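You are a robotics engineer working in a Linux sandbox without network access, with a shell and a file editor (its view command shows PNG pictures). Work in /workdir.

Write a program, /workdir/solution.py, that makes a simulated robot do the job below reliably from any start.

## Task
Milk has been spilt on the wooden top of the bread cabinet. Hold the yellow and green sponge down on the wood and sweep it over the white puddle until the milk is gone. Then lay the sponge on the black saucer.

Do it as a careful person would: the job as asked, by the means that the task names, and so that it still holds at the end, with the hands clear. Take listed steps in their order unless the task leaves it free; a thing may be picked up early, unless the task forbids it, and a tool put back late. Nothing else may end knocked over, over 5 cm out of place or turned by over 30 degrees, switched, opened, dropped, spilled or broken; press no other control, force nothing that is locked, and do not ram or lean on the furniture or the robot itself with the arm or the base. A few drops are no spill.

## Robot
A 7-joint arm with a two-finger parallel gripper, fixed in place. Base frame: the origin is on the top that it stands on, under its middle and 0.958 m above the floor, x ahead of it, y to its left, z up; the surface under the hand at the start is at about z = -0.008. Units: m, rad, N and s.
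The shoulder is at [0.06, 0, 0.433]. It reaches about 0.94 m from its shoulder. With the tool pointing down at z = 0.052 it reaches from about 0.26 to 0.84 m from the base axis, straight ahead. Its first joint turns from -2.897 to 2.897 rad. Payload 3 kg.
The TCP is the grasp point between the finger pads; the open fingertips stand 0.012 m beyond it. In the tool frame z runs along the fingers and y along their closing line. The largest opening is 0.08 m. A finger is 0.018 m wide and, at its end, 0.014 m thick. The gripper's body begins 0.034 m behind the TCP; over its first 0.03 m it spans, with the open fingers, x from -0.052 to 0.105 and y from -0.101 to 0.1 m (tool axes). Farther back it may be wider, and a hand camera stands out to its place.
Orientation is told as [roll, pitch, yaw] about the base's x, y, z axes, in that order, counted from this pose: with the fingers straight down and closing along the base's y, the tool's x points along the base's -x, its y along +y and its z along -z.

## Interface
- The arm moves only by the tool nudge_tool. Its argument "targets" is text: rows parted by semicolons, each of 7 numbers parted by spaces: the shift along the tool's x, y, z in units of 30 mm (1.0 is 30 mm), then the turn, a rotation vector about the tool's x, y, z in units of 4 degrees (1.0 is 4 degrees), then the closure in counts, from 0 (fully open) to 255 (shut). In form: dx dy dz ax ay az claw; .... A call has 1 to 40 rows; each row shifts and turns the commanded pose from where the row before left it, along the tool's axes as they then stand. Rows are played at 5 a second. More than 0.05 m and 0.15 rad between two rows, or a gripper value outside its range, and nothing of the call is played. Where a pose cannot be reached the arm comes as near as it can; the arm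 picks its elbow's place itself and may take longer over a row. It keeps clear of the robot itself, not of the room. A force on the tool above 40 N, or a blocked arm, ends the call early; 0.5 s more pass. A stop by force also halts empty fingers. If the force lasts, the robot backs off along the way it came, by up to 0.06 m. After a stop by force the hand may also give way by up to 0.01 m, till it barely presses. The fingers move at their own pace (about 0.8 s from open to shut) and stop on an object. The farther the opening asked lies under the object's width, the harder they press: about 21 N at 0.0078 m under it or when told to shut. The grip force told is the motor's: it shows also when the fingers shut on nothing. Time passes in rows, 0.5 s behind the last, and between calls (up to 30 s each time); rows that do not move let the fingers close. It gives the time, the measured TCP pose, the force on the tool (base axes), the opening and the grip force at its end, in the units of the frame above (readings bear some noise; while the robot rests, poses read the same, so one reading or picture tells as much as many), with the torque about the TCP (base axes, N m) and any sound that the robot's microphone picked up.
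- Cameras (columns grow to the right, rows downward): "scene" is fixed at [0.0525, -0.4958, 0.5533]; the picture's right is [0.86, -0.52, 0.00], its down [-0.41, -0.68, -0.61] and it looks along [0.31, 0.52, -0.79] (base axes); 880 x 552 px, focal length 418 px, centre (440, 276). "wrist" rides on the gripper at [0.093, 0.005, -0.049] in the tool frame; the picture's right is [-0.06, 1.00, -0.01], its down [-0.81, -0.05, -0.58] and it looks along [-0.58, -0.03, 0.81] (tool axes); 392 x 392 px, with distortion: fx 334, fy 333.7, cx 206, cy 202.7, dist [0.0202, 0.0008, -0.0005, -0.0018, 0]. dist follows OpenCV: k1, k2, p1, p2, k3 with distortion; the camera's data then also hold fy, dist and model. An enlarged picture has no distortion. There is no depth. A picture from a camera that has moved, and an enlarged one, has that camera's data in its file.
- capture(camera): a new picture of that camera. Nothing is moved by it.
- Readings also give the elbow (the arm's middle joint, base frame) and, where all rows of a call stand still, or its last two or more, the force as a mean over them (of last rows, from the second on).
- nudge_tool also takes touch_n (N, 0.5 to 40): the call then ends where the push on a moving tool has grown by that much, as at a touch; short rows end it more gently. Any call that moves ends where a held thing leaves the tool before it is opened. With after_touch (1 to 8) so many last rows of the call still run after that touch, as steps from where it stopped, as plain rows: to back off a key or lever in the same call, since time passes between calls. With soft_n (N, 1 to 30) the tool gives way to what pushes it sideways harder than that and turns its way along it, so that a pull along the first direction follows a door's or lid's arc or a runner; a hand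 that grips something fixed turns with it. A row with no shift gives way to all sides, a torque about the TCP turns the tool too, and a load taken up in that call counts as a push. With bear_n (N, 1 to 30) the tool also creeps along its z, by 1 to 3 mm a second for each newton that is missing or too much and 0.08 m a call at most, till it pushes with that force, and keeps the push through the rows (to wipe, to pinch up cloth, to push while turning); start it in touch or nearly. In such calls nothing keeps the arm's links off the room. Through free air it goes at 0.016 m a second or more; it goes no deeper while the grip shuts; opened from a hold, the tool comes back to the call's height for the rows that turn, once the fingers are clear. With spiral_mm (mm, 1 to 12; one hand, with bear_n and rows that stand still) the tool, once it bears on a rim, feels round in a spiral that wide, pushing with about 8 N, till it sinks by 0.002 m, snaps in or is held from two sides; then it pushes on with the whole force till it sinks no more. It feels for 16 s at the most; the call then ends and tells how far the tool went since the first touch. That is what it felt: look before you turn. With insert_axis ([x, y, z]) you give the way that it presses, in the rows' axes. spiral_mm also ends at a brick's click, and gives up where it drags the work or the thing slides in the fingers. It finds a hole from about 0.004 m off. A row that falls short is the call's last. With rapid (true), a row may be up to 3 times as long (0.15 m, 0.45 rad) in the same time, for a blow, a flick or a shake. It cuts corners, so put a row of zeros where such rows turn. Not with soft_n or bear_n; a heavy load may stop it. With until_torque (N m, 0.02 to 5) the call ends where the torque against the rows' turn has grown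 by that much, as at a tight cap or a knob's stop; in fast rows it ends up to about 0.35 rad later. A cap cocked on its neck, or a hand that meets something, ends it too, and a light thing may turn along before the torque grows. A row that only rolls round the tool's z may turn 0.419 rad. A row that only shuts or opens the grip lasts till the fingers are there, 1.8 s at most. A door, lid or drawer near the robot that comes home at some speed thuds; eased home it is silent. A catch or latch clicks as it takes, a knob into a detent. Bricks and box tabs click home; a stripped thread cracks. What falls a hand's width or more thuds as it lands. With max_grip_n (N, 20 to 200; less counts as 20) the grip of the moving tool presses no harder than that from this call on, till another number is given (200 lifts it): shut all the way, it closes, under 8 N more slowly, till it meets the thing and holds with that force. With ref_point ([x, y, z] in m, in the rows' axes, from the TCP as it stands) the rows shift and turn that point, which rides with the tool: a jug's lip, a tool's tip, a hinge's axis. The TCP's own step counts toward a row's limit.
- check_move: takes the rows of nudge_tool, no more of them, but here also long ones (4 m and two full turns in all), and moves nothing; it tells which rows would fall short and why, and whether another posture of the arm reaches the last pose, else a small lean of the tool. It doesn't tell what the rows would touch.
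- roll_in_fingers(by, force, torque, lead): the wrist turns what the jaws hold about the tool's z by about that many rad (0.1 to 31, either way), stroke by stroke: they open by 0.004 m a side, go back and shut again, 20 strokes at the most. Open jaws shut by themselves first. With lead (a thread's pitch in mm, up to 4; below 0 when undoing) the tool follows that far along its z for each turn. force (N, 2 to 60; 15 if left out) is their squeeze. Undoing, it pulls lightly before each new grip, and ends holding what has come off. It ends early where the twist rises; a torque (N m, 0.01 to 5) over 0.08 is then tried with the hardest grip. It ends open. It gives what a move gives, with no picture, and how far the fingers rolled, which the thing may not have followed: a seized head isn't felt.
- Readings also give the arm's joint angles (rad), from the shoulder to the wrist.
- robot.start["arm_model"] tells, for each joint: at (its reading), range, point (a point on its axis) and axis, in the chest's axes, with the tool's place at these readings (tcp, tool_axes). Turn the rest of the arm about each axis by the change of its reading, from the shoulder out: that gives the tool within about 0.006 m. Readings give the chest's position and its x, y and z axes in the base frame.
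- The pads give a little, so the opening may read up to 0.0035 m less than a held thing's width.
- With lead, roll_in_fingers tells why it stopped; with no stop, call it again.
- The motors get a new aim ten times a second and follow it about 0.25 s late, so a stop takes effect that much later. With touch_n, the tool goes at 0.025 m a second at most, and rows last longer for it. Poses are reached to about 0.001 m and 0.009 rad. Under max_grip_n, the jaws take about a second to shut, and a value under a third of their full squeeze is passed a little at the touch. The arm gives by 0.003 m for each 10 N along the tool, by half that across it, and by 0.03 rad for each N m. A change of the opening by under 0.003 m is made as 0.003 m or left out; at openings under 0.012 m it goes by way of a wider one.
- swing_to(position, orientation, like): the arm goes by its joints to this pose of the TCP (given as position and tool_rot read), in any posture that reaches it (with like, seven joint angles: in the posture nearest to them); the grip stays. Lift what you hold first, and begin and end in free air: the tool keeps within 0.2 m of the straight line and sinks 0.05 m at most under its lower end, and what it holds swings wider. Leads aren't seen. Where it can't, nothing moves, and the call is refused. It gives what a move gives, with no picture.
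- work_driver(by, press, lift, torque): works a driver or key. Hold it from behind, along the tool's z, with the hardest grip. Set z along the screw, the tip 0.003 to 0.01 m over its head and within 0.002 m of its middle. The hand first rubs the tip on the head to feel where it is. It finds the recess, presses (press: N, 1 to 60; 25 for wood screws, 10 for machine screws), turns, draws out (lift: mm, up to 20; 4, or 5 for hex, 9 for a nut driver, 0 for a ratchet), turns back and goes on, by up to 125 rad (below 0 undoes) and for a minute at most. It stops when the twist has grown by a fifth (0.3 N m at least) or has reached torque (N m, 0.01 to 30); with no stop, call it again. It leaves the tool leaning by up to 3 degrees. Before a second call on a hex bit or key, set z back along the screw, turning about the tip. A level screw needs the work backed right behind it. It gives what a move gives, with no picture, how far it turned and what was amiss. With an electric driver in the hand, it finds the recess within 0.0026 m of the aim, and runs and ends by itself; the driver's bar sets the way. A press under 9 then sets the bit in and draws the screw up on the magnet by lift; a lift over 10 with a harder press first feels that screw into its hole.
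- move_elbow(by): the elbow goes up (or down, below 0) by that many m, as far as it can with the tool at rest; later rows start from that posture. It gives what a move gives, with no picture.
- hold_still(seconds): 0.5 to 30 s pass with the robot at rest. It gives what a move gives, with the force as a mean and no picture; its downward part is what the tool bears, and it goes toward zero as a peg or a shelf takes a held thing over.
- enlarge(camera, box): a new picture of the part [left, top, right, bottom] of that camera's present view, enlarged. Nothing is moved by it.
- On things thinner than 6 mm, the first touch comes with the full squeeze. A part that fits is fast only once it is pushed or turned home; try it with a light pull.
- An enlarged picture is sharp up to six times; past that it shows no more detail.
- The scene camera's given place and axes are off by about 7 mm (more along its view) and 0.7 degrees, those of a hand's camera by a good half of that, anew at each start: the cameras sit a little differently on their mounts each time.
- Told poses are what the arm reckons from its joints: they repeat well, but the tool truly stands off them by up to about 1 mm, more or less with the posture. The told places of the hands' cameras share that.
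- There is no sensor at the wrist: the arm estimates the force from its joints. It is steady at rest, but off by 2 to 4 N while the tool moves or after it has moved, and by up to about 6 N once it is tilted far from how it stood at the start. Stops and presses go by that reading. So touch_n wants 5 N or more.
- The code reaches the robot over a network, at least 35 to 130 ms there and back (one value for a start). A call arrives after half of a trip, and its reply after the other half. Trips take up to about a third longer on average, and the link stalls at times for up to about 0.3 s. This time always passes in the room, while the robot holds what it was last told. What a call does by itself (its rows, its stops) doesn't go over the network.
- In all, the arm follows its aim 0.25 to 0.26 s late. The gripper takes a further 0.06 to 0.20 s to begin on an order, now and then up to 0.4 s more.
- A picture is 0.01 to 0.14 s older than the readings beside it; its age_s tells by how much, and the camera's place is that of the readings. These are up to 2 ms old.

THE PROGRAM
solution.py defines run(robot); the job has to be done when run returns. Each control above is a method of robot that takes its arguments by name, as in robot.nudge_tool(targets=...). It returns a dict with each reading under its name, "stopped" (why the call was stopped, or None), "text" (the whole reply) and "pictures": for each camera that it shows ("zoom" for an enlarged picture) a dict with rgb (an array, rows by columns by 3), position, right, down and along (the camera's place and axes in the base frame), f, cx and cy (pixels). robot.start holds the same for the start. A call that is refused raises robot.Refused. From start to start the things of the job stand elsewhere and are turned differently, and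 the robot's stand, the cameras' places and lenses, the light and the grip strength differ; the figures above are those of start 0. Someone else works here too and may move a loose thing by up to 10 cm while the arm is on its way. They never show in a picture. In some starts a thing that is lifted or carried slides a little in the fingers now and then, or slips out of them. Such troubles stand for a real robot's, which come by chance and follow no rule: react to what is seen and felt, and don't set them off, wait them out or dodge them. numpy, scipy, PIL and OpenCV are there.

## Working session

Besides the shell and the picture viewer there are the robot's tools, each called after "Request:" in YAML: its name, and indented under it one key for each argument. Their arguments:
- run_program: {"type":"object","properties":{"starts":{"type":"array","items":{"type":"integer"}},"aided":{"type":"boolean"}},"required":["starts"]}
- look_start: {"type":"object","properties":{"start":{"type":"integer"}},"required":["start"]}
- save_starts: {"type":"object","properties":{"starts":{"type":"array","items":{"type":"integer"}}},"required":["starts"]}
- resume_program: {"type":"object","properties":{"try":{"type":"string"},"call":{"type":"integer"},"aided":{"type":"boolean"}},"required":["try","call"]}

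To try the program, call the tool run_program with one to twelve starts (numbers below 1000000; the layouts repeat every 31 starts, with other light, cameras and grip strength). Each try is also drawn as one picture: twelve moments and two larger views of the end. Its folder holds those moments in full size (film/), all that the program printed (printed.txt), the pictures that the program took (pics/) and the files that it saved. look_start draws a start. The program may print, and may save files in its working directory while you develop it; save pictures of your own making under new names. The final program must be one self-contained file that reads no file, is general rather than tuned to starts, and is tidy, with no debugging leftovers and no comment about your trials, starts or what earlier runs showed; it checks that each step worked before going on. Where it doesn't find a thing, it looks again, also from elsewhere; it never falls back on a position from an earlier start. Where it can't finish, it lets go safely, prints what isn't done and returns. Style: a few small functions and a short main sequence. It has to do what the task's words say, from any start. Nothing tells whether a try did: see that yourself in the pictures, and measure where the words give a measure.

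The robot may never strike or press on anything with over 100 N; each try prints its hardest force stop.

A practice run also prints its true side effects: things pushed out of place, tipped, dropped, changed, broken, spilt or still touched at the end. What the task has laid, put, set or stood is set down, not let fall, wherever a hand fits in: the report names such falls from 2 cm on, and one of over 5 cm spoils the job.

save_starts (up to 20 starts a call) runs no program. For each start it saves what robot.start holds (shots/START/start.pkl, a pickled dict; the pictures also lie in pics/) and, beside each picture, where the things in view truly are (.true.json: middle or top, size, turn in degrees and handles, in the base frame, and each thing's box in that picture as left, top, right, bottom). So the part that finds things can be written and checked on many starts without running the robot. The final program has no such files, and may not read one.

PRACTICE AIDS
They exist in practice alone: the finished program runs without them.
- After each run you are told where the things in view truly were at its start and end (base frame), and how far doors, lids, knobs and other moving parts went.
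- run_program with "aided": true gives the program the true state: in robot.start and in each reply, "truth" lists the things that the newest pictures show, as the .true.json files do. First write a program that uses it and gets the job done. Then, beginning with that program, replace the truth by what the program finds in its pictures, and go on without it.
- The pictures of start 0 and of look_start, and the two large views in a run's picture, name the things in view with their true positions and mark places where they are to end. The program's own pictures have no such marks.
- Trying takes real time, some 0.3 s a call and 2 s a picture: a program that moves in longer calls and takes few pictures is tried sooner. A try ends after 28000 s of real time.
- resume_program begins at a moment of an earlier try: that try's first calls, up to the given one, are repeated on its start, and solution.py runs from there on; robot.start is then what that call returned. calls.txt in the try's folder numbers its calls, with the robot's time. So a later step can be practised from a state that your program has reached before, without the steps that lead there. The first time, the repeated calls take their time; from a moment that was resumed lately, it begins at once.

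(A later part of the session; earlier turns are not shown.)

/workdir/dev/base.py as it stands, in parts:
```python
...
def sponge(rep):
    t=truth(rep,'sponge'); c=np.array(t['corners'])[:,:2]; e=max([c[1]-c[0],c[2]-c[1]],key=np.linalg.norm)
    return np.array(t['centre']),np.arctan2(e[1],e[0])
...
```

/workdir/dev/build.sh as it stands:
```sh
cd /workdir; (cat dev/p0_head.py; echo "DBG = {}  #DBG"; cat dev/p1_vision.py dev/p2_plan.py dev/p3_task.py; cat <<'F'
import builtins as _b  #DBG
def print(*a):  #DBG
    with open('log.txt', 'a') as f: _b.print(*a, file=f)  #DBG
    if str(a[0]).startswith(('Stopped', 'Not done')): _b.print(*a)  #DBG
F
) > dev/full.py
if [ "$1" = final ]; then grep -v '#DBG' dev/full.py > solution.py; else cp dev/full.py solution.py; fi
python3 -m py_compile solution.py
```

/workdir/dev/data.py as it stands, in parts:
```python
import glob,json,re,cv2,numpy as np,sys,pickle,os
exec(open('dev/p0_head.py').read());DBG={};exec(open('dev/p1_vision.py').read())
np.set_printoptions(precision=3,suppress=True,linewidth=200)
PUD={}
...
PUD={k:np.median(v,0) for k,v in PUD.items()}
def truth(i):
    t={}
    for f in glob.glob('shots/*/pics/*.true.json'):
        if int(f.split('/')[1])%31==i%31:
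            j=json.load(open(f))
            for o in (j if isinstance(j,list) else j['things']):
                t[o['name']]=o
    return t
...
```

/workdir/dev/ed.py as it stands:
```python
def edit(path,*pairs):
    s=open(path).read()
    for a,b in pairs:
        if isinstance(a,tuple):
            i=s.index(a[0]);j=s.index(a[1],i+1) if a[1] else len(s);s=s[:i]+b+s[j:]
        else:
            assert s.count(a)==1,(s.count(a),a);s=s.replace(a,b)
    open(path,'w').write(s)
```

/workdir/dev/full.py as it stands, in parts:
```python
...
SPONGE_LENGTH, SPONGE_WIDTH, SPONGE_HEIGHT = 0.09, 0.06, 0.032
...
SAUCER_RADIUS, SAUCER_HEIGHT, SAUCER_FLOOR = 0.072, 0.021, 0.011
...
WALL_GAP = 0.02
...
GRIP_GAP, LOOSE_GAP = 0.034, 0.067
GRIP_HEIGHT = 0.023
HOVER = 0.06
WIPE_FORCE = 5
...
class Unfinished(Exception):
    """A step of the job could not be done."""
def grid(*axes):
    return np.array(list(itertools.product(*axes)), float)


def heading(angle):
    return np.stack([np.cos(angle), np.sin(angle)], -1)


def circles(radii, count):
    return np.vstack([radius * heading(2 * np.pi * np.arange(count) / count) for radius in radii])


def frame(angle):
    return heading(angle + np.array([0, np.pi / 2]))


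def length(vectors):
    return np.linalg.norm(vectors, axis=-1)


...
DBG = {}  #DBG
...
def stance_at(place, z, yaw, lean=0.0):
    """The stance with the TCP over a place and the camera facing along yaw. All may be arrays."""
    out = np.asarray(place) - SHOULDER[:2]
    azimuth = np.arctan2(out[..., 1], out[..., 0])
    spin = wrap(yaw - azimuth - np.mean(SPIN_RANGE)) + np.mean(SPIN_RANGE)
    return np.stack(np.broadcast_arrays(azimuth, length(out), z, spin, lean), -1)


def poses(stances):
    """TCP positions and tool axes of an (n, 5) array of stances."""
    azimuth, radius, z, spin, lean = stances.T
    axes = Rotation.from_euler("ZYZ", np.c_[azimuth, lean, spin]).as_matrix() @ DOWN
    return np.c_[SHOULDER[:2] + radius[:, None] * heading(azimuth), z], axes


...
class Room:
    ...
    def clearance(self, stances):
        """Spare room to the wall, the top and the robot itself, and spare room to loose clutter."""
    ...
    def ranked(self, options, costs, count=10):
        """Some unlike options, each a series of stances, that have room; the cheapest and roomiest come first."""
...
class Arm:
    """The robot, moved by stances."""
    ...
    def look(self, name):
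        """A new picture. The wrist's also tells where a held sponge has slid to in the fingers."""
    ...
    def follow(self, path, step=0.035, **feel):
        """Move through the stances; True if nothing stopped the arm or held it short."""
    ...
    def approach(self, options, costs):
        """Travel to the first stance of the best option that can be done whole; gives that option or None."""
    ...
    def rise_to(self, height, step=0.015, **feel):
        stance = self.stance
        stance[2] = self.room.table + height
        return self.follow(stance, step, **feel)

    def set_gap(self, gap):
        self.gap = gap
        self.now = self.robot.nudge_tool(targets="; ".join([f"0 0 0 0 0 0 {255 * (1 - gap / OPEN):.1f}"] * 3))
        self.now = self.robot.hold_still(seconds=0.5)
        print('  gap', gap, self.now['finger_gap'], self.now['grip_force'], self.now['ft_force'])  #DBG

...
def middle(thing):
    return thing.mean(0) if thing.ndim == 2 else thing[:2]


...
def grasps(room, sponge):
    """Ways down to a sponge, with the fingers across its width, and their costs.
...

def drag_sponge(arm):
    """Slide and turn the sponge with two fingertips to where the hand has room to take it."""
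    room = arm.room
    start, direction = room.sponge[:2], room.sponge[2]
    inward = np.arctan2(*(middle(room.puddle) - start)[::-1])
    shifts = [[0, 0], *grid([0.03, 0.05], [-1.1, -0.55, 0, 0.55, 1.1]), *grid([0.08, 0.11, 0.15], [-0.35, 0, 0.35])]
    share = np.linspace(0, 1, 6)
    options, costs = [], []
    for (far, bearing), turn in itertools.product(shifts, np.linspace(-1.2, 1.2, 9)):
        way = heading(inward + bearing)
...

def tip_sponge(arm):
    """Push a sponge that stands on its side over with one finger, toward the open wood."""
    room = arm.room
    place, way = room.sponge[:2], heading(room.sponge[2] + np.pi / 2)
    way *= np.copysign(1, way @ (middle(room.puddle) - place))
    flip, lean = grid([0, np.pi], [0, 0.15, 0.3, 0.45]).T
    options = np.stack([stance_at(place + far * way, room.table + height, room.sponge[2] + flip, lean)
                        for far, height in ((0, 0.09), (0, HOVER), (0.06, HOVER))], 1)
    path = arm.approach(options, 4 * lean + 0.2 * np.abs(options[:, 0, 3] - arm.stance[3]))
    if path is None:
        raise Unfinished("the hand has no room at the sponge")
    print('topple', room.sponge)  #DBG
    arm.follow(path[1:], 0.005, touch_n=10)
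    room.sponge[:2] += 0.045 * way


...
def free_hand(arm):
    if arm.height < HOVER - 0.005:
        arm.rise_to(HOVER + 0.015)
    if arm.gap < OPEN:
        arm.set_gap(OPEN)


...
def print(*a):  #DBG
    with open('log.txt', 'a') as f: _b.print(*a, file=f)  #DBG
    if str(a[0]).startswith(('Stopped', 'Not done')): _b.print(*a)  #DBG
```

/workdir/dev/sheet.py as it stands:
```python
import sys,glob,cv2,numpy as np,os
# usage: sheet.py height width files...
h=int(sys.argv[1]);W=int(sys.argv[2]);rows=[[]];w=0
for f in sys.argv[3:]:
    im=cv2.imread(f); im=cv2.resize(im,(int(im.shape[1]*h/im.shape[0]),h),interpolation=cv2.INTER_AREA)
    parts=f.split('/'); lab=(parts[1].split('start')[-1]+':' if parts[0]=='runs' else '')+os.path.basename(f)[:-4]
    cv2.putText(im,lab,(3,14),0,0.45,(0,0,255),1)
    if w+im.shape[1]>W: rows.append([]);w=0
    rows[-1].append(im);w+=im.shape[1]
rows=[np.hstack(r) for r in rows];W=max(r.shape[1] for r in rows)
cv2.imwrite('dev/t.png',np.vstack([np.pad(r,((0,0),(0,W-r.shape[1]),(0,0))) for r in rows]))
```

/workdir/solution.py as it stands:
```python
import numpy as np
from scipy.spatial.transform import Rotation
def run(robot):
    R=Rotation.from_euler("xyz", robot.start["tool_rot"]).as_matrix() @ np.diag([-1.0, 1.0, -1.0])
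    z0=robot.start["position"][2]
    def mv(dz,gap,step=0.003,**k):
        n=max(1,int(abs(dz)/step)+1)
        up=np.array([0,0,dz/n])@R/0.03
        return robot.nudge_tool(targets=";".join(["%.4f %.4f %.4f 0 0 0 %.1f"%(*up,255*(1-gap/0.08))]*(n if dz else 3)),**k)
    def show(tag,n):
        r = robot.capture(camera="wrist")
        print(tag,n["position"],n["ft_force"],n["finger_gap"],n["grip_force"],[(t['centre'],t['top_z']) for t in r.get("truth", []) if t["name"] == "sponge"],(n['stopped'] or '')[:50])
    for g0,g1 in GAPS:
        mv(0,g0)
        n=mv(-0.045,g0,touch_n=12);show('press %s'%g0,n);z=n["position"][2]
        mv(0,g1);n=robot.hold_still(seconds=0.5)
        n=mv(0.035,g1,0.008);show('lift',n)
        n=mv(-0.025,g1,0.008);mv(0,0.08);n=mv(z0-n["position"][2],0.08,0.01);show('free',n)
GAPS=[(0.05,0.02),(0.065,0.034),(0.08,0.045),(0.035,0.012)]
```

View /workdir/dev/t.png

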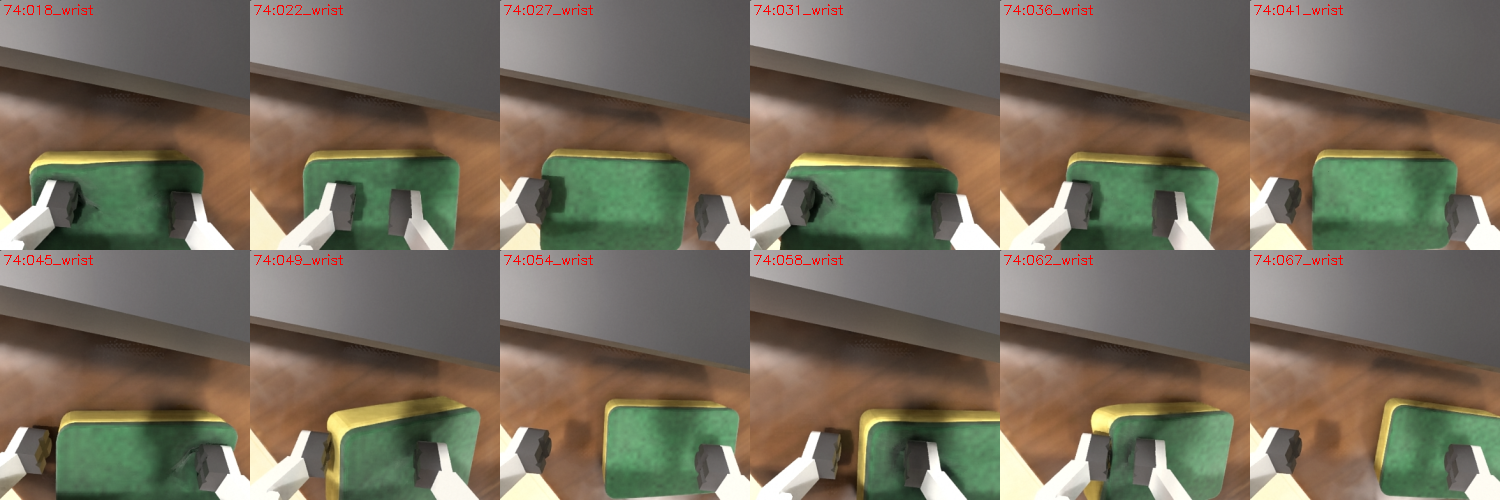

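```bash
cd /workdir && cp dev/p3_task.py dev/p3_task.drag.bak && python3 - <<'EOF'
import sys;sys.path.insert(0,'dev')
from ed import edit
edit('dev/p3_task.py',
(("def drag_sponge(arm):","def tip_sponge"),
'''def slides(room):
    """Tracks (x, y, direction) that take the sponge past the saucer to where it can be grasped, with their costs."""
    inward = np.arctan2(*(middle(room.puddle) - room.sponge[:2])[::-1])
    shifts = [[0, 0], *grid([0.03, 0.05], [-1.1, -0.55, 0, 0.55, 1.1]), *grid([0.08, 0.11, 0.15], [-0.35, 0, 0.35])]
    for (far, bearing), turn in itertools.product(shifts, np.linspace(-1.2, 1.2, 9)):
        track = room.sponge[:3] + np.linspace(0, [*far * heading(inward + bearing), turn], 5)
        to_saucer = length(track[:, :2] - room.saucer)
        taking, _ = grasps(room, track[-1])
        if len(taking) and to_saucer.min() >= min(to_saucer[0], SAUCER_RADIUS + 0.06):
            spare = room.clearance(taking)[0].min(1).max()
            yield track, 5 * far + 0.6 * abs(turn) + 150 * max(0.025 - spare, 0)


def pinches(room, track):
    """Ways to hold an edge of the sponge along a track, one finger beside it and one in its top, and their costs."""
    side, flip, twist, lean = grid(np.arange(4) * np.pi / 2, [-1, 1], [0, -0.25, 0.25], np.arange(0, 0.75, 0.1)).T
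    outward = track[:, 2:] + side
    reach = np.where(np.cos(2 * side) > 0, SPONGE_LENGTH, SPONGE_WIDTH) / 2 - 0.004
    places = track[:, None, :2] + reach[:, None] * heading(outward)
    stances = stance_at(places, room.table + PULL_HEIGHT, outward + twist + flip * np.pi / 2, lean).swapaxes(0, 1)
    options = np.hstack([stances[:, :1] + grid([0], [0], [0.025, -0.022], [0], [0]), stances])
    dip = np.sin(lean) * np.cos(outward[0] + twist - stances[:, 0, 0])  # of the outer finger below the inner one
    usable = (dip > -0.1) & (dip < 0.4)
    return options[usable], (lean + 2 * np.abs(twist) + 3 * np.abs(dip - 0.12))[usable]


def pull_sponge(arm):
    """Pinch the sponge by an edge and draw it low over the wood to where the hand has room to take it."""
    room = arm.room
    ways = [(options, costs + cost) for track, cost in slides(room) for options, costs in [pinches(room, track)]]
    path = arm.approach(*map(np.concatenate, zip(*ways))) if ways else None
    if path is None:
        raise Unfinished("the hand has no room at the sponge")
    print('drag', path[2], path[-1])  #DBG
    arm.set_gap(0.036)
    if not arm.rise_to(0.01, 0.003, touch_n=12):
        arm.set_gap(0.012)
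        arm.follow(path[2:], 0.008)
        arm.look('wrist')  #DBG
        arm.rise_to(PULL_HEIGHT - 0.008)
    arm.set_gap(0.036)
    free_hand(arm)
    (start, end), (before, after) = poses(path[[2, -1]])
    room.sponge[:2] = (end + after @ before.T @ np.r_[room.sponge[:2] - start[:2], 0])[:2]


'''),
("            drag_sponge(arm)\n","            pull_sponge(arm)\n"))
edit('dev/p0_head.py',("GRIP_HEIGHT = 0.023\n","GRIP_HEIGHT, PULL_HEIGHT = 0.023, 0.045\n"))
edit('dev/tp2.py',("drag_sponge","pull_sponge"))
EOF
sh dev/build.sh; cat > dev/tpl.py <<'EOF'
exec(open('dev/data.py').read())
exec(open('dev/full.py').read().split('import builtins')[0])
import time
W=pickle.load(open('dev/walls.pkl','rb'))
for i in (0,1,12,16,17,18):
    d=pickle.load(open(f'shots/{i}/start.pkl','rb'));T=truth(i)
    class R: start=d
    arm=Arm(R);room=arm.room;n,dist=W[i]
    room.walls=[(1,n,n*dist,WALL_GAP)];room.puddle=PUD[i]+circles([0.04],12)
    c=np.array(T['sponge']['corners'])[:,:2]; e=max([c[1]-c[0],c[2]-c[1]],key=np.linalg.norm)
    room.sponge=sp=np.r_[T['sponge']['centre'][:2],np.arctan2(e[1],e[0]),0.06];room.saucer=np.array(T['saucer']['centre'][:2])
    def ap(o,c):
        t=time.time();r=room.ranked(o,c,3);print(i,sp,len(o),'%.1fs'%(time.time()-t),'wall %.3f'%(dist-sp[:2]@n))
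        for p in r: print('   ',p[2],p[-1],'rel',frame(sp[2])@(poses(p[2:3])[0][0,:2]-sp[:2]),'firm %.3f'%room.clearance(p)[0].min())
    arm.approach=ap
    try: pull_sponge(arm)
    except Unfinished: pass
EOF
python3 dev/tpl.py
```

```text
0 [ 0.051 -0.249  1.302  0.06 ] 23040 1.5s wall 0.441
    [-1.64   0.289  0.045 -1.771  0.1  ] [-1.64   0.289  0.045 -1.771  0.1  ] rel [-0.041 -0.   ] firm 0.036
    [-1.64   0.289  0.045  1.371  0.1  ] [-1.64   0.289  0.045  1.371  0.1  ] rel [-0.041 -0.   ] firm 0.043
    [-1.64   0.289  0.045 -1.771  0.1  ] [-1.7    0.313  0.045 -1.711  0.1  ] rel [-0.041 -0.   ] firm 0.036
1 [0.231 0.205 1.794 0.06 ] 12402 0.5s wall 0.235
    [0.987 0.294 0.045 2.378 0.2  ] [0.838 0.307 0.045 1.327 0.2  ] rel [0.041 0.   ] firm 0.022
    [0.987 0.294 0.045 2.378 0.1  ] [0.838 0.307 0.045 1.327 0.1  ] rel [0.041 0.   ] firm 0.016
    [0.987 0.294 0.045 2.378 0.3  ] [0.838 0.307 0.045 1.327 0.3  ] rel [0.041 0.   ] firm 0.030
12 [ 0.022 -0.195 -2.973  0.06 ] 21960 1.3s wall 0.581
    [-1.941  0.217  0.045  3.431  0.3  ] [-1.517  0.262  0.045  3.007  0.3  ] rel [0.041 0.   ] firm 0.018
    [-1.941  0.217  0.045  3.431  0.4  ] [-1.517  0.262  0.045  3.007  0.4  ] rel [0.041 0.   ] firm 0.014
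    [-1.941  0.217  0.045  3.431  0.3  ] [-1.516  0.25   0.045  2.705  0.3  ] rel [0.041 0.   ] firm 0.018
16 [ 0.037 -0.191  3.03   0.06 ] 24840 1.3s wall 0.390
    [-1.9    0.197  0.045  3.359  0.4  ] [-1.883  0.277  0.045  3.342  0.4  ] rel [ 0.041 -0.   ] firm 0.013
    [-1.9    0.197  0.045  3.359  0.4  ] [-1.783  0.272  0.045  3.242  0.4  ] rel [ 0.041 -0.   ] firm 0.013
    [-1.9    0.197  0.045  3.359  0.4  ] [-1.688  0.261  0.045  3.147  0.4  ] rel [ 0.041 -0.   ] firm 0.013
17 [ 0.015 -0.216  1.914  0.06 ] 19800 0.9s wall 0.564
    [-1.693  0.257  0.045 -1.106  0.1  ] [-1.628  0.303  0.045 -1.171  0.1  ] rel [-0.041 -0.   ] firm 0.021
    [-1.693  0.257  0.045  2.036  0.1  ] [-1.628  0.303  0.045  1.971  0.1  ] rel [-0.041 -0.   ] firm 0.020
    [-1.693  0.257  0.045 -1.106  0.1  ] [-1.692  0.288  0.045 -1.406  0.1  ] rel [-0.041 -0.   ] firm 0.021
18 [ 0.206  0.223 -2.538  0.06 ] 21240 1.3s wall 0.250
    [1.078 0.277 0.045 2.667 0.3  ] [1.078 0.277 0.045 2.667 0.3  ] rel [ 0.    -0.026] firm 0.019
    [1.078 0.277 0.045 2.667 0.3  ] [0.97  0.276 0.045 2.775 0.3  ] rel [ 0.    -0.026] firm 0.019
    [1.078 0.277 0.045 2.667 0.3  ] [0.986 0.292 0.045 2.759 0.3  ] rel [ 0.    -0.026] firm 0.019
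```

```bash
cd /workdir && python3 - <<'EOF'
import sys;sys.path.insert(0,'dev')
from ed import edit
edit('dev/p3_task.py',
("        if len(taking) and to_saucer.min() >=","        if (far or abs(turn) > 0.5) and len(taking) and to_saucer.min() >="))
EOF
cat > dev/pickonly.sh <<'EOF'
cd /workdir; sh dev/build.sh; cat >> solution.py <<'F'
def wipe(arm,milk): raise Unfinished('picked')
def withdraw(arm): pass
F
EOF
sh dev/pickonly.sh
```

```text
(no output)
```

Request:
run_program:
  starts: [74,79,109,12,43,105,16,47,17,94,1,80]

```text
start 74: the program ran to its end; ended at 60 s after 44 calls; force stops 0; side effects: sponge is still touched; picture: runs/024_start74/film.png
truly, at the start (base frame, m): sponge middle [0.022, -0.195, 0.015]; saucer middle [0.44, 0.009, 0.01], turned 16.0 degrees
truly, at the end (base frame, m): sponge middle [0.11, -0.25, 0.049]; saucer middle [0.44, 0.009, 0.01], turned 16.0 degrees
truly, parts that move: utensil drawer slides from 0 (shut) to 340 (open) mm: 0 at the start, 0 to 0 on the way, 0 at the end
Stopped: picked.
Not done: wiping up the milk and laying the sponge on the saucer.

start 79: the program ran to its end; ended at 77 s after 53 calls; force stops 0; side effects: sponge is still touched; picture: runs/024_start79/film.png
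truly, at the start (base frame, m): sponge middle [0.015, -0.216, 0.01]; saucer middle [0.223, 0.153, 0.005], turned -55.0 degrees; bread roll middle [0.594, -0.5, 0.021]
truly, at the end (base frame, m): sponge middle [0.03, -0.268, 0.043]; saucer middle [0.223, 0.153, 0.005], turned -55.0 degrees; utensil drawer middle [0.02, -0.085, -0.194], slid to 0.0 (shut 0.0, open 0.34)
truly, parts that move: utensil drawer slides from 0 (shut) to 340 (open) mm: 0 at the start, 0 to 0 on the way, 0 at the end
Stopped: picked.
Not done: wiping up the milk and laying the sponge on the saucer.

start 109: the program ran to its end; ended at 87 s after 66 calls; force stops 0; side effects: sponge is still touched; picture: runs/024_start109/film.png
truly, at the start (base frame, m): sponge middle [0.037, -0.191, 0.015]; saucer middle [0.304, -0.111, 0.009], turned 56.0 degrees
truly, at the end (base frame, m): sponge middle [0.012, -0.273, 0.049]; saucer middle [0.304, -0.111, 0.009], turned 56.0 degrees
Stopped: picked.
Not done: wiping up the milk and laying the sponge on the saucer.

start 12: the program ran to its end; ended at 62 s after 48 calls; force stops 0; side effects: sponge is still touched; picture: runs/024_start12/film.png
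truly, at the start (base frame, m): sponge middle [0.022, -0.195, 0.015]; saucer middle [0.44, 0.009, 0.01], turned 16.0 degrees; bread roll middle [0.619, -0.41, 0.026]; roll basket middle [0.602, -0.468, 0.034], turned -106.0 degrees; bread roll middle [0.587, -0.52, 0.026]
truly, at the end (base frame, m): sponge middle [0.115, -0.251, 0.048]; saucer middle [0.44, 0.009, 0.01], turned 16.0 degrees; utensil drawer middle [0.056, -0.079, -0.189], slid to 0.0 (shut 0.0, open 0.34)
truly, parts that move: utensil drawer slides from 0 (shut) to 340 (open) mm: 0 at the start, 0 to 0 on the way, 0 at the end
Stopped: picked.
Not done: wiping up the milk and laying the sponge on the saucer.

start 43: the program ran to its end; ended at 69 s after 47 calls; force stops 0; side effects: sponge is still touched; picture: runs/024_start43/film.png
truly, at the start (base frame, m): sponge middle [0.022, -0.195, 0.015]; saucer middle [0.44, 0.009, 0.01], turned 16.0 degrees
truly, at the end (base frame, m): sponge middle [0.112, -0.251, 0.048]; saucer middle [0.44, 0.009, 0.01], turned 16.0 degrees; utensil drawer middle [0.056, -0.079, -0.189], slid to 0.0 (shut 0.0, open 0.34)
truly, parts that move: utensil drawer slides from 0 (shut) to 340 (open) mm: 0 at the start, 0 to 0 on the way, 0 at the end
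Stopped: picked.
Not done: wiping up the milk and laying the sponge on the saucer.

start 105: the program ran to its end; ended at 60 s after 45 calls; force stops 0; side effects: sponge is still touched; picture: runs/024_start105/film.png
truly, at the start (base frame, m): sponge middle [0.022, -0.195, 0.015]; saucer middle [0.44, 0.009, 0.01], turned 16.0 degrees
truly, at the end (base frame, m): sponge middle [0.091, -0.234, 0.048]; saucer middle [0.44, 0.009, 0.01], turned 16.0 degrees; utensil drawer middle [0.056, -0.079, -0.189], slid to 0.0 (shut 0.0, open 0.34)
truly, parts that move: utensil drawer slides from 0 (shut) to 340 (open) mm: 0 at the start, 0 to 0 on the way, 0 at the end
Stopped: picked.
Not done: wiping up the milk and laying the sponge on the saucer.

start 16: the program ran to its end; ended at 56 s after 39 calls; force stops 0; side effects: sponge is still touched; picture: runs/024_start16/film.png
truly, at the start (base frame, m): sponge middle [0.037, -0.191, 0.015]; saucer middle [0.304, -0.111, 0.009], turned 56.0 degrees
truly, at the end (base frame, m): sponge middle [0.017, -0.267, 0.049]; saucer middle [0.304, -0.111, 0.009], turned 56.0 degrees
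Stopped: picked.
Not done: wiping up the milk and laying the sponge on the saucer.

start 47: the program ran to its end; ended at 55 s after 41 calls; force stops 0; side effects: sponge is still touched; picture: runs/024_start47/film.png
truly, at the start (base frame, m): sponge middle [0.037, -0.191, 0.015]; saucer middle [0.304, -0.111, 0.009], turned 56.0 degrees
truly, at the end (base frame, m): sponge middle [0.013, -0.268, 0.049]; saucer middle [0.304, -0.111, 0.009], turned 56.0 degrees
Stopped: picked.
Not done: wiping up the milk and laying the sponge on the saucer.

start 17: the program ran to its end; ended at 65 s after 46 calls; force stops 0; side effects: sponge is still touched; picture: runs/024_start17/film.png
truly, at the start (base frame, m): sponge middle [0.015, -0.216, 0.01]; saucer middle [0.223, 0.153, 0.005], turned -55.0 degrees
truly, at the end (base frame, m): sponge middle [0.033, -0.269, 0.044]; saucer middle [0.223, 0.153, 0.005], turned -55.0 degrees; utensil drawer middle [0.02, -0.085, -0.194], slid to 0.0 (shut 0.0, open 0.34)
truly, parts that move: utensil drawer slides from 0 (shut) to 340 (open) mm: 0 at the start, 0 to 0 on the way, 0 at the end
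Stopped: picked.
Not done: wiping up the milk and laying the sponge on the saucer.

start 94: the program ran to its end; ended at 73 s after 47 calls; force stops 0; side effects: sponge is still touched; picture: runs/024_start94/film.png
truly, at the start (base frame, m): sponge middle [0.231, 0.205, 0.006]; saucer middle [0.361, 0.172, 0.001], turned 168.0 degrees
truly, at the end (base frame, m): sponge middle [0.237, 0.211, 0.039]; saucer middle [0.361, 0.172, 0.001], turned 168.0 degrees
Stopped: picked.
Not done: wiping up the milk and laying the sponge on the saucer.

start 1: the program ran to its end; ended at 93 s after 62 calls; force stops 0; side effects: sponge is still touched; picture: runs/024_start1/film.png
truly, at the start (base frame, m): sponge middle [0.231, 0.205, 0.006]; saucer middle [0.361, 0.172, 0.001], turned 168.0 degrees
truly, at the end (base frame, m): sponge middle [0.241, 0.204, 0.041]; saucer middle [0.361, 0.172, 0.001], turned 168.0 degrees
Stopped: picked.
Not done: wiping up the milk and laying the sponge on the saucer.

start 80: the program ran to its end; ended at 12 s after 25 calls; force stops 0; side effects: none; picture: runs/024_start80/film.png
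truly, at the start (base frame, m): sponge middle [0.206, 0.223, 0.01]; saucer middle [0.392, 0.332, 0.004], turned -93.0 degrees
truly, at the end (base frame, m): sponge middle [0.206, 0.223, 0.01]; saucer middle [0.392, 0.332, 0.004], turned -93.0 degrees
Stopped: the hand has no room at the sponge.
Not done: wiping up the milk and laying the sponge on the saucer.
```

```bash
cd /workdir && R=$(ls runs | tail -1 | cut -c1-3); python3 dev/sum.py $R; python3 dev/drags.py $R; for f in runs/${R}_*/log.txt; do echo $f; grep -A5 "^drag" $f | grep "^  [tg]" | sed 's/q \[[^]]*\]//' | cut -c1-150; done
```

```text
1 pu sa(0.92) sp NOAP DRAG sp h h T2 sp h T12 o7
12 pu sa(0.90) sp NOAP DRAG sp h! sp h! T14 o-1
16 pu sa(0.90) sp NOAP DRAG sp h! T11 o6
17 pu sa(0.77) sp NOAP DRAG sp h h! T8 o5
43 pu sa(0.86) sp NOAP DRAG sp h T14 o6
47 pu sa(0.86) sp NOAP DRAG sp h T11 o1
74 pu sa(0.89) sp NOAP DRAG sp h h T14 o3
79 pu sa(0.85) wall(0.421>0.429,0.011) sp NOAP DRAG sp h h T8 o4
80 pu sa(0.90) sp chk chk chk chk chk chk NOAP chk chk chk chk chk chk chk chk chk chk NOAP
94 pu sa(0.89) sp NOAP DRAG sp h h T2 o13
105 pu sa(0.91) sp NOAP DRAG LEFT sp h h T14 o7
109 pu sa(0.87) sp NOAP DRAG LEFT sp sp NOAP DRAG sp h h T11 o5
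024_start1    lean 0.20 spin  2.36 twist -0.00 | way-az -1.38 way-long  0.97 | plan 46 turn -1.20 | got  11 side  -2 turn -1.20 w [0.06]| z 20 7.4 Fxy 0.9 Fz -0.3
024_start105  lean 0.30 spin  3.43 twist -0.25 | way-az  1.31 way-long -0.80 | plan 119 turn  0.30 | got  89 side  -4 turn  0.10 w [0.06]| z 31 9.9 Fxy 2.7 Fz 2.6
024_start109  lean 0.40 spin  2.93 twist -0.00 | way-az -0.37 way-long  1.42 | plan 81 turn  0.00 | got   1 side  -1 turn -0.01 w [0.06]| z 31 7.7 Fxy 2.0 Fz -0.2
024_start109  lean 0.40 spin  3.35 twist -0.00 | way-az  0.05 way-long  1.41 | plan 80 turn  0.00 | got  80 side  -3 turn  0.01 w [0.06]| z 29 8.0 Fxy 0.9 Fz -0.4
024_start12   lean 0.30 spin  3.45 twist -0.25 | way-az  1.38 way-long -0.75 | plan 110 turn  0.00 | got 121 side -12 turn -0.10 w [0.06]| z 29 10.5 Fxy 1.5 Fz 2.7
024_start16   lean 0.40 spin  2.94 twist -0.00 | way-az -0.37 way-long  1.40 | plan 80 turn -0.00 | got  80 side  -0 turn -0.04 w [0.06]| z 30 9.9 Fxy 3.0 Fz 2.4
024_start17   lean 0.10 spin -1.10 twist  0.00 | way-az  0.42 way-long -0.05 | plan 50 turn -0.00 | got  58 side   3 turn  0.01 w [0.06]| z 24 8.5 Fxy 2.3 Fz 0.5
024_start43   lean 0.30 spin  3.41 twist -0.25 | way-az  1.36 way-long -0.73 | plan 110 turn  0.00 | got  99 side  -1 turn -0.06 w [0.06]| z 29 9.7 Fxy 1.7 Fz 2.5
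024_start47   lean 0.40 spin  3.36 twist  0.00 | way-az  0.07 way-long  1.42 | plan 79 turn -0.00 | got  79 side   1 turn  0.03 w [0.06]| z 29 9.5 Fxy 1.0 Fz 2.0
024_start74   lean 0.30 spin  3.43 twist -0.25 | way-az  1.36 way-long -0.74 | plan 110 turn  0.00 | got 107 side  -4 turn -0.01 w [0.06]| z 29 9.3 Fxy 3.4 Fz 2.2
024_start79   lean 0.10 spin -1.08 twist  0.00 | way-az  0.41 way-long -0.07 | plan 49 turn  0.00 | got  57 side   8 turn  0.03 w [0.06]| z 24 8.4 Fxy 2.5 Fz -0.4
024_start94   lean 0.20 spin  2.39 twist  0.00 | way-az -1.36 way-long  0.96 | plan 46 turn -1.20 | got   5 side   9 turn -1.15 w [0.06]| z 19 9.1 Fxy 1.7 Fz 0.3
runs/024_start1/log.txt
  gap 0.036 0.0365 0.0 [0.1, 0.9, -0.6]
  t31 21 {'touch_n': 12} [0.992 0.291 0.02  2.357 0.208] F [-2.1, -1.2, 7.4] g 0.0368 0.7  stopped in row 21: the force on the tool changed by as much
  gap 0.012 0.0145 6.1 [-1.2, -2.4, 8.1]
  t42 50 {} [0.879 0.303 0.042 1.528 0.188] F [-0.9, -0.1, -0.3] g 0.0139 4.9   []
  t45 50 {} [0.846 0.302 0.042 1.307 0.191] F [-0.8, 0.3, -1.4] g 0.0139 5.0   []
runs/024_start105/log.txt
  gap 0.036 0.0361 0.2 [-0.7, -3.0, 2.3]
  t25 21 {'touch_n': 12} [-1.95   0.213  0.031  3.432  0.298] F [0.0, -0.9, 9.9] g 0.0361 0.4  stopped in row 17: the force on the tool changed by as 
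  gap 0.012 0.0135 4.8 [1.9, -1.5, 10.3]
  t30 18 {} [-1.637  0.246  0.042  3.312  0.296] F [-2.6, 0.6, 2.6] g 0.0117 0.1  stopped in row 13: the held thing left the tool; the commanded pose 
  t31 1 {} [-1.637  0.246  0.038  3.316  0.296] F [-2.3, 0.4, 6.9] g 0.0117 0.8   []
runs/024_start109/log.txt
  gap 0.036 0.0365 0.1 [0.0, 1.4, -1.6]
  t26 20 {'touch_n': 12} [-1.477  0.2    0.031  2.933  0.402] F [1.3, 0.5, 7.7] g 0.0365 0.6  stopped in row 16: the force on the tool changed by as m
  gap 0.012 0.0122 4.0 [-1.7, 1.2, 7.8]
  t30 12 {} [-1.481  0.204  0.043  2.936  0.406] F [0.8, 1.8, -0.2] g 0.0118 3.0  stopped in row 3: the held thing left the tool; the commanded pose i
  t31 1 {} [-1.479  0.205  0.038  2.932  0.404] F [0.3, 2.6, 3.3] g 0.0118 2.3   []
  gap 0.036 0.0361 0.1 [0.2, 0.0, -0.5]
  t53 20 {'touch_n': 12} [-1.893  0.198  0.029  3.362  0.399] F [0.9, 1.1, 8.0] g 0.0361 0.8  stopped in row 17: the force on the tool changed by as m
  gap 0.012 0.0133 5.7 [2.3, 0.0, 7.2]
  t58 12 {} [-1.876  0.278  0.043  3.339  0.405] F [0.4, 0.8, -0.4] g 0.0129 5.0   []
  t59 1 {} [-1.879  0.278  0.038  3.342  0.404] F [-0.7, 1.4, 0.5] g 0.0129 5.1   []
runs/024_start12/log.txt
  gap 0.036 0.0359 0.0 [-1.3, 0.0, 0.5]
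  t25 21 {'touch_n': 12} [-1.969  0.216  0.029  3.457  0.301] F [0.8, -0.1, 10.5] g 0.036 0.5  stopped in row 18: the force on the tool changed by as 
  gap 0.012 0.0116 4.0 [1.5, 0.1, 8.9]
  t32 19 {} [-1.536  0.258  0.043  3.022  0.303] F [-0.8, 1.3, 2.7] g 0.0109 1.2   []
  t33 1 {} [-1.536  0.258  0.038  3.024  0.302] F [-1.3, 2.4, 7.4] g 0.0107 1.2   []
runs/024_start16/log.txt
  gap 0.036 0.0357 0.1 [0.3, -0.8, 1.1]
  t24 21 {'touch_n': 12} [-1.481  0.196  0.03   2.934  0.403] F [-0.2, 1.4, 9.9] g 0.0357 0.0  stopped in row 17: the force on the tool changed by as 
  gap 0.012 0.013 5.5 [-2.4, 1.5, 10.8]
  t30 12 {} [-1.583  0.271  0.042  3.046  0.402] F [-0.8, 2.9, 2.4] g 0.0124 3.4   []
  t31 1 {} [-1.583  0.27   0.038  3.045  0.402] F [0.0, 2.9, 4.2] g 0.0124 3.6   []
runs/024_start17/log.txt
  gap 0.036 0.0365 0.1 [-0.4, 2.7, 0.6]
  t29 20 {'touch_n': 12} [-1.69   0.258  0.024 -1.107  0.11 ] F [1.2, 2.4, 8.5] g 0.0365 0.5  stopped in row 19: the force on the tool changed by as m
  gap 0.012 0.0141 5.4 [-0.9, 4.1, 9.7]
  t34 9 {} [-1.623  0.304  0.043 -1.166  0.099] F [0.5, 2.2, 0.5] g 0.0137 4.8   []
  t35 1 {} [-1.624  0.304  0.037 -1.165  0.099] F [0.2, 1.8, 0.8] g 0.0137 4.6   []
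runs/024_start43/log.txt
  gap 0.036 0.036 0.0 [-1.3, -3.2, 0.8]
  t35 21 {'touch_n': 12} [-1.922  0.219  0.029  3.416  0.3  ] F [-0.8, -3.0, 9.7] g 0.036 0.3  stopped in row 18: the force on the tool changed by as 
  gap 0.012 0.0136 6.0 [1.5, -3.0, 7.7]
  t43 19 {} [-1.505  0.263  0.043  2.988  0.299] F [-1.6, 0.7, 2.5] g 0.0133 4.9   []
  t44 1 {} [-1.506  0.263  0.037  2.988  0.299] F [-1.6, 1.7, 6.4] g 0.0129 4.7   []
runs/024_start47/log.txt
  gap 0.036 0.0357 0.1 [1.3, -2.1, 1.6]
  t22 21 {'touch_n': 12} [-1.906  0.2    0.029  3.366  0.398] F [0.4, 0.2, 9.5] g 0.0357 0.4  stopped in row 18: the force on the tool changed by as m
  gap 0.012 0.0128 3.9 [2.6, -1.0, 9.6]
  t28 12 {} [-1.892  0.279  0.043  3.346  0.405] F [0.9, 0.5, 2.0] g 0.0125 3.0   []
  t28 1 {} [-1.894  0.279  0.038  3.343  0.4  ] F [0.0, 0.7, 5.6] g 0.0125 3.2   []
runs/024_start74/log.txt
  gap 0.036 0.0362 0.1 [3.0, 0.2, 0.0]
  t24 20 {'touch_n': 12} [-1.936  0.216  0.029  3.422  0.304] F [3.2, 1.1, 9.3] g 0.0364 0.0  stopped in row 17: the force on the tool changed by as m
  gap 0.012 0.0136 6.6 [4.3, 0.3, 10.0]
  t31 19 {} [-1.522  0.261  0.042  3.004  0.304] F [1.9, 2.8, 2.2] g 0.0131 4.6   []
  t32 1 {} [-1.521  0.262  0.038  3.004  0.304] F [-0.1, 3.2, 4.5] g 0.0129 4.3   []
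runs/024_start79/log.txt
  gap 0.036 0.036 0.0 [0.6, 0.6, 0.6]
  t39 21 {'touch_n': 12} [-1.712  0.254  0.024 -1.09   0.106] F [0.7, 0.8, 8.4] g 0.036 0.2  stopped in row 20: the force on the tool changed by as mu
  gap 0.012 0.0136 6.1 [-1.0, 2.3, 10.0]
  t44 9 {} [-1.643  0.302  0.043 -1.15   0.101] F [1.1, 2.2, -0.4] g 0.0132 5.7   []
  t45 1 {} [-1.645  0.301  0.037 -1.149  0.101] F [-0.1, 1.6, 0.8] g 0.0132 5.8   []
runs/024_start80/log.txt
runs/024_start94/log.txt
  gap 0.036 0.0355 0.1 [-0.4, -1.0, -0.4]
  t28 21 {'touch_n': 12} [0.973 0.296 0.019 2.39  0.205] F [0.2, -1.9, 9.1] g 0.0358 0.9  stopped in row 21: the force on the tool changed by as much 
  gap 0.012 0.0131 6.5 [0.0, -3.3, 7.1]
  t40 50 {} [0.863 0.309 0.042 1.557 0.192] F [-1.3, -1.1, 0.3] g 0.0128 5.7   []
  t43 50 {} [0.832 0.308 0.042 1.335 0.198] F [-2.6, -0.9, -1.5] g 0.0128 5.2   []
```

```bash
cd /workdir && cut -c1-260 runs/024_start80/log.txt | head -50; echo; grep -v "^   [rw]" runs/024_start1/log.txt | sed -n 18,50p | cut -c1-200
```

```text
   route [ 0.178  0.46   0.282 -0.178  0.   ] [0.026 0.324 0.281 0.237 0.176] firm 0.118 0.062 0.062 loose 1.000 True
  t2 5 {} [0.026 0.323 0.282 0.239 0.176] F [1.7, 1.2, -0.4] g 0.0801 0.1 q [ 0.1 -0.3 -0.1  2.8 -0.   0.8 -0.2]  []
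   wall [0.041 0.999] 0.3878074726941997 1
locate puddle [0.454 0.026] -> [0.468 0.048] 
clutter 0 inf
   route [0.026 0.323 0.282 0.239 0.176] [0.749 0.354 0.186 0.013 0.   ] firm 0.061 0.035 0.035 loose 1.000 True
  t5 8 {} [0.749 0.355 0.185 0.01  0.007] F [-1.8, -0.1, -0.5] g 0.0801 0.0 q [ 0.5  0.   0.3  2.9 -0.1  0.3  0. ]  []
   wall [0.041 0.999] 0.4528648018698202 2
locate saucer [0.374 0.282] -> [0.388 0.322] [0.895 0.388 0.322 0.895 1.    0.984]
   route [0.749 0.355 0.185 0.01  0.007] [0.997 0.244 0.116 0.055 0.329] firm 0.051 0.025 0.025 loose 1.000 True
  t8 5 {} [0.996 0.243 0.116 0.055 0.324] F [-0.3, 0.4, 0.9] g 0.0801 0.1 q [ 0.6  0.2  0.3  2.9 -0.3  0.3  0.1]  []
   wall [0.041 0.999] 0.4528648018698202 2
locate sponge [0.197 0.183] -> [0.21  0.219 0.6   0.06 ] 
   route [0.996 0.243 0.116 0.055 0.324] [0.961 0.271 0.06  2.781 0.   ] firm 0.024 0.014 0.014 loose 1.000 True
   check 26 , 16, 17, 18, 19, 20, 21, 22, 23, 24, 25, 26 (row 3: the arm would meet the robot's body; short by 0.002 m and 0.07 rad; another posture of the arm reaches the last pose)
   route [0.996 0.243 0.116 0.055 0.324] [0.953 0.277 0.06  2.789 0.   ] firm 0.024 0.020 0.020 loose 1.000 True
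   check 26 , 16, 17, 18, 19, 20, 21, 22, 23, 24, 25, 26 (row 3: the arm would meet the robot's body; short by 0.002 m and 0.07 rad; another posture of the arm reaches the last pose)
   route [0.996 0.243 0.116 0.055 0.324] [0.959 0.271 0.06  2.703 0.   ] firm 0.024 0.018 0.018 loose 1.000 True
   check 26 , 16, 17, 18, 19, 20, 21, 22, 23, 24, 25, 26 (row 3: the arm would meet the robot's body; short by 0.002 m and 0.07 rad; another posture of the arm reaches the last pose)
   route [0.996 0.243 0.116 0.055 0.324] [0.961 0.271 0.06  2.781 0.06 ] firm 0.024 0.018 0.018 loose 1.000 True
   check 26 , 16, 17, 18, 19, 20, 21, 22, 23, 24, 25, 26 (row 3: the arm would meet the robot's body; short by 0.002 m and 0.07 rad; another posture of the arm reaches the last pose)
   route [0.996 0.243 0.116 0.055 0.324] [0.961 0.271 0.06  2.781 0.12 ] firm 0.024 0.021 0.021 loose 1.000 True
   check 26 , 16, 17, 18, 19, 20, 21, 22, 23, 24, 25, 26 (row 3: the arm would meet the robot's body; short by 0.001 m and 0.07 rad; another posture of the arm reaches the last pose)
   route [0.996 0.243 0.116 0.055 0.324] [0.969 0.265 0.06  2.773 0.   ] firm 0.024 0.009 0.009 loose 1.000 True
   check 26  16, 17, 18, 19, 20, 21, 22, 23, 24, 25, 26 (row 3: the arm would meet the robot's body; short by 0.002 m and 0.087 rad; another posture of the arm reaches the last pose)
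   no approach 54 6
   route [0.996 0.243 0.116 0.055 0.324] [1.057 0.276 0.07  2.685 0.3  ] firm 0.024 0.024 0.029 loose 1.000 True
   check 27  15, 16, 17, 18, 19, 20, 21, 22, 23, 24, 25 (row 4: the arm would meet the robot's body; short by 0.002 m and 0.087 rad; another posture of the arm reaches the last pose)
   route [0.996 0.243 0.116 0.055 0.324] [1.057 0.276 0.07  2.685 0.3  ] firm 0.024 0.024 0.029 loose 1.000 True
   check 27  15, 16, 17, 18, 19, 20, 21, 22, 23, 24, 25 (row 4: the arm would meet the robot's body; short by 0.002 m and 0.087 rad; another posture of the arm reaches the last pose)
   route [0.996 0.243 0.116 0.055 0.324] [1.057 0.276 0.07  2.685 0.3  ] firm 0.024 0.024 0.029 loose 1.000 True
   check 27  15, 16, 17, 18, 19, 20, 21, 22, 23, 24, 25 (row 4: the arm would meet the robot's body; short by 0.002 m and 0.087 rad; another posture of the arm reaches the last pose)
   route [0.996 0.243 0.116 0.055 0.324] [1.057 0.276 0.07  2.685 0.3  ] firm 0.024 0.024 0.029 loose 1.000 True
   check 28 , 16, 17, 18, 19, 20, 21, 22, 23, 24, 25, 26 (row 4: the arm would meet the robot's body; short by 0.001 m and 0.07 rad; another posture of the arm reaches the last pose)
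   route [0.996 0.243 0.116 0.055 0.324] [1.057 0.276 0.07  2.685 0.3  ] firm 0.024 0.024 0.029 loose 1.000 True
   check 28  16, 17, 18, 19, 20, 21, 22, 23, 24, 25, 26 (row 4: the arm would meet the robot's body; short by 0.001 m and 0.052 rad; another posture of the arm reaches the last pose)
   route [0.996 0.243 0.116 0.055 0.324] [1.057 0.276 0.07  2.685 0.3  ] firm 0.024 0.024 0.029 loose 1.000 True
   check 28  17, 18, 19, 20, 21, 22, 23, 24, 25, 26, 28 (row 4: the arm would meet the robot's body; short by 0.001 m and 0.052 rad; another posture of the arm reaches the last pose)
   route [0.996 0.243 0.116 0.055 0.324] [1.057 0.276 0.07  2.685 0.3  ] firm 0.024 0.024 0.029 loose 1.000 True
   check 29 , 16, 17, 18, 19, 20, 21, 22, 23, 24, 25, 26 (row 4: the arm would meet the robot's body; short by 0.002 m and 0.07 rad; another posture of the arm reaches the last pose)
   route [0.996 0.243 0.116 0.055 0.324] [1.057 0.276 0.07  2.685 0.3  ] firm 0.024 0.024 0.029 loose 1.000 True
   check 29 , 16, 17, 18, 19, 20, 21, 22, 23, 24, 25, 26 (row 4: the arm would meet the robot's body; short by 0.002 m and 0.07 rad; another posture of the arm reaches the last pose)
   route [0.996 0.243 0.116 0.055 0.324] [1.057 0.276 0.07  2.685 0.3  ] firm 0.024 0.024 0.029 loose 1.000 True
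   check 30  16, 17, 18, 19, 20, 21, 22, 23, 24, 25, 26 (row 4: the arm would meet the robot's body; short by 0.001 m and 0.052 rad; another posture of the arm reaches the last pose)
   route [0.996 0.243 0.116 0.055 0.324] [1.057 0.276 0.07  2.685 0.2  ] firm 0.024 0.024 0.024 loose 1.000 True
   check 27  15, 16, 17, 18, 19, 20, 21, 22, 23, 24, 25 (row 4: the arm would meet the robot's body; short by 0.002 m and 0.105 rad; another posture of the arm reaches the last pose)
   no approach 20886 10
Stopped: the hand has no room at the sponge.
Not done: wiping up the milk and laying the sponge on the saucer.

  t42 50 {} [0.879 0.303 0.042 1.528 0.188] F [-0.9, -0.1, -0.3] g 0.0139 4.9 q [ 0.8  0.6 -0.   2.7 -0.2  0.  -1.4]  []
  t45 50 {} [0.846 0.302 0.042 1.307 0.191] F [-0.8, 0.3, -1.4] g 0.0139 5.0 q [ 0.8  0.6  0.   2.7 -0.1  0.  -1.2]  []
  t46 1 {} [0.846 0.302 0.037 1.306 0.192] F [0.7, -0.2, -0.6] g 0.0139 5.4 q [ 0.8  0.6 -0.   2.7 -0.1  0.  -1.2]  []
  gap 0.036 0.036 0.0 [0.4, -0.2, -0.5]
  t50 3 {} [0.845 0.301 0.075 1.305 0.19 ] F [-1.2, 0.1, -1.1] g 0.036 0.0 q [ 0.8  0.4  0.   2.8 -0.1  0.1 -1.2]  []
  gap 0.08 0.0795 0.1 [-1.2, 0.3, -1.4]
  t53 2 {} [0.839 0.285 0.124 1.232 0.093] F [-1.8, -0.1, 0.9] g 0.0795 0.0 q [ 0.8  0.2  0.   3.  -0.1  0.1 -1.2]  []
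locate sponge [0.228 0.202] -> [0.237 0.196 0.576 0.06 ] 
  t56 8 {} [0.833 0.278 0.093 2.051 0.052] F [1.2, -0.9, -2.3] g 0.0795 0.0 q [ 0.9  0.4 -0.2  2.9 -0.5 -0.1 -1.7]  []
   straighten t57 [ 0.833  0.376  0.     2.956  0.    -0.138 -2.051] [0.848, 0.377, -0.044, 2.955, -0.106, -0.138, -1.969] None
  t59 8 {} [ 0.828  0.27   0.061  2.893 -0.003] F [-0.7, -0.2, -0.7] g 0.0795 0.0 q [ 1.   0.6 -0.3  2.9 -0.4 -0.4 -2.5]  []
hover [0.244 0.206 0.569 0.06 ]
   straighten t61 [ 0.828  0.563  0.     2.935  0.    -0.36  -2.893] [0.855, 0.564, -0.037, 2.934, -0.052, -0.36, -2.843] None
  t62 1 {} [ 0.84   0.276  0.06   2.868 -0.002] F [-1.4, -0.6, -0.5] g 0.0795 0.1 q [ 0.9  0.6 -0.   2.9 -0.  -0.3 -2.8]  []
hover [0.245 0.207 0.573 0.06 ]
  t64 7 {'touch_n': 9} [ 0.841  0.277  0.033  2.869 -0.002] F [0.4, 0.9, -1.6] g 0.0795 0.1 q [ 0.9  0.7 -0.   2.9 -0.1 -0.4 -2.8]  []
  t70 41 {'touch_n': 9} [ 0.842  0.277  0.003  2.868 -0.002] F [-0.6, 0.2, -0.5] g 0.0795 0.0 q [ 0.9  0.8 -0.   2.8 -0.1 -0.5 -2.8] stopped in row 28: the force on the tool changed by as much as was 
touch 0.0025 [-0.1, -0.05, 0.12]
  t71 1 {} [ 0.842  0.276  0.013  2.868 -0.004] F [-0.6, -0.3, -0.8] g 0.0795 0.1 q [ 0.9  0.8 -0.   2.8 -0.1 -0.4 -2.8]  []
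  gap 0.034 0.0371 8.0 [-0.4, -0.4, 0.3]
  t75 3 {} [ 0.841  0.276  0.05   2.869 -0.004] F [-1.0, -0.4, -1.8] g 0.0583 1.9 q [ 0.9  0.6 -0.   2.9 -0.1 -0.4 -2.8]  []
  gap 0.08 0.0795 0.1 [-1.4, -0.3, -1.6]
  t79 3 {} [0.823 0.296 0.124 2.755 0.105] F [-0.3, -0.4, -0.2] g 0.0795 0.0 q [ 0.8  0.2  0.   2.9 -0.1  0.1 -2.7]  []
locate sponge [0.245 0.207] -> [0.243 0.205 0.561 0.06 ] 
  t81 3 {} [ 0.835  0.282  0.051  2.865 -0.003] F [-0.4, -0.8, -2.3] g 0.0795 0.0 q [ 0.9  0.6 -0.1  2.9 -0.1 -0.4 -2.8]  []
hover [0.242 0.205 0.561 0.06 ]
  t83 7 {'touch_n': 9} [ 0.835  0.282  0.024  2.865 -0.001] F [-0.5, -0.4, -1.6] g 0.0795 0.0 q [ 0.9  0.7 -0.1  2.8 -0.1 -0.4 -2.8]  []
  t88 41 {'touch_n': 9} [ 0.837  0.282  0.002  2.865 -0.002] F [0.9, -0.7, -0.9] g 0.0795 0.2 q [ 0.9  0.8 -0.1  2.8 -0.1 -0.5 -2.8] stopped in row 22: the force on the tool changed by as much as was 
touch 0.0118 [-0.02, 0.08, 0.06]
  t89 1 {} [ 0.836  0.282  0.013  2.867 -0.004] F [-0.6, 0.9, -0.7] g 0.0795 0.0 q [ 0.9  0.8 -0.1  2.8 -0.1 -0.4 -2.8]  []
  gap 0.034 0.0365 9.1 [-1.0, 0.6, 0.6]
  t93 3 {} [ 0.836  0.282  0.05   2.866 -0.004] F [0.1, -0.2, -1.9] g 0.0365 8.2 q [ 0.9  0.6 -0.1  2.9 -0.1 -0.4 -2.8]  []
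   held 0.006657173405948701
```

```bash
cd /workdir && awk '$2>70 && $2<80' runs/024_start1/calls.txt; sed -n 1,14p runs/024_start80/calls.txt; cat > solution.py <<'EOF'
def run(robot):
    n=robot.start
    print(n["clock"],n["position"],n["finger_gap"],n["grip_force"])
    for i in range(5):
        r = robot.capture(camera="wrist")
        print([(t['centre'],t['top_z']) for t in r.get("truth", []) if t["name"] == "sponge"])
        n=robot.hold_still(seconds=0.5)
        print(n["clock"],n["finger_gap"],n["grip_force"],n['text'][-150:])
EOF
python3 dev/sheet.py 392 1500 runs/024_start80/pics/*wrist.png $(ls runs/024_start80/film/* | tail -3)
```

```text
43 70.1 s nudge_tool
44 71.0 s nudge_tool
45 72.8 s nudge_tool
46 73.9 s hold_still
47 75.1 s nudge_tool
48 76.7 s nudge_tool
49 77.8 s hold_still
50 77.9 s check_move
51 79.1 s nudge_tool
52 79.2 s capture
53 79.4 s check_move
1 0.8 s check_move
2 2.5 s nudge_tool
3 2.7 s capture
4 3.0 s check_move
5 5.3 s nudge_tool
6 5.5 s capture
7 6.0 s check_move
8 7.7 s nudge_tool
9 7.8 s capture
10 8.3 s check_move
11 8.4 s check_move
12 8.5 s check_move
13 8.7 s check_move
14 8.8 s check_move
```

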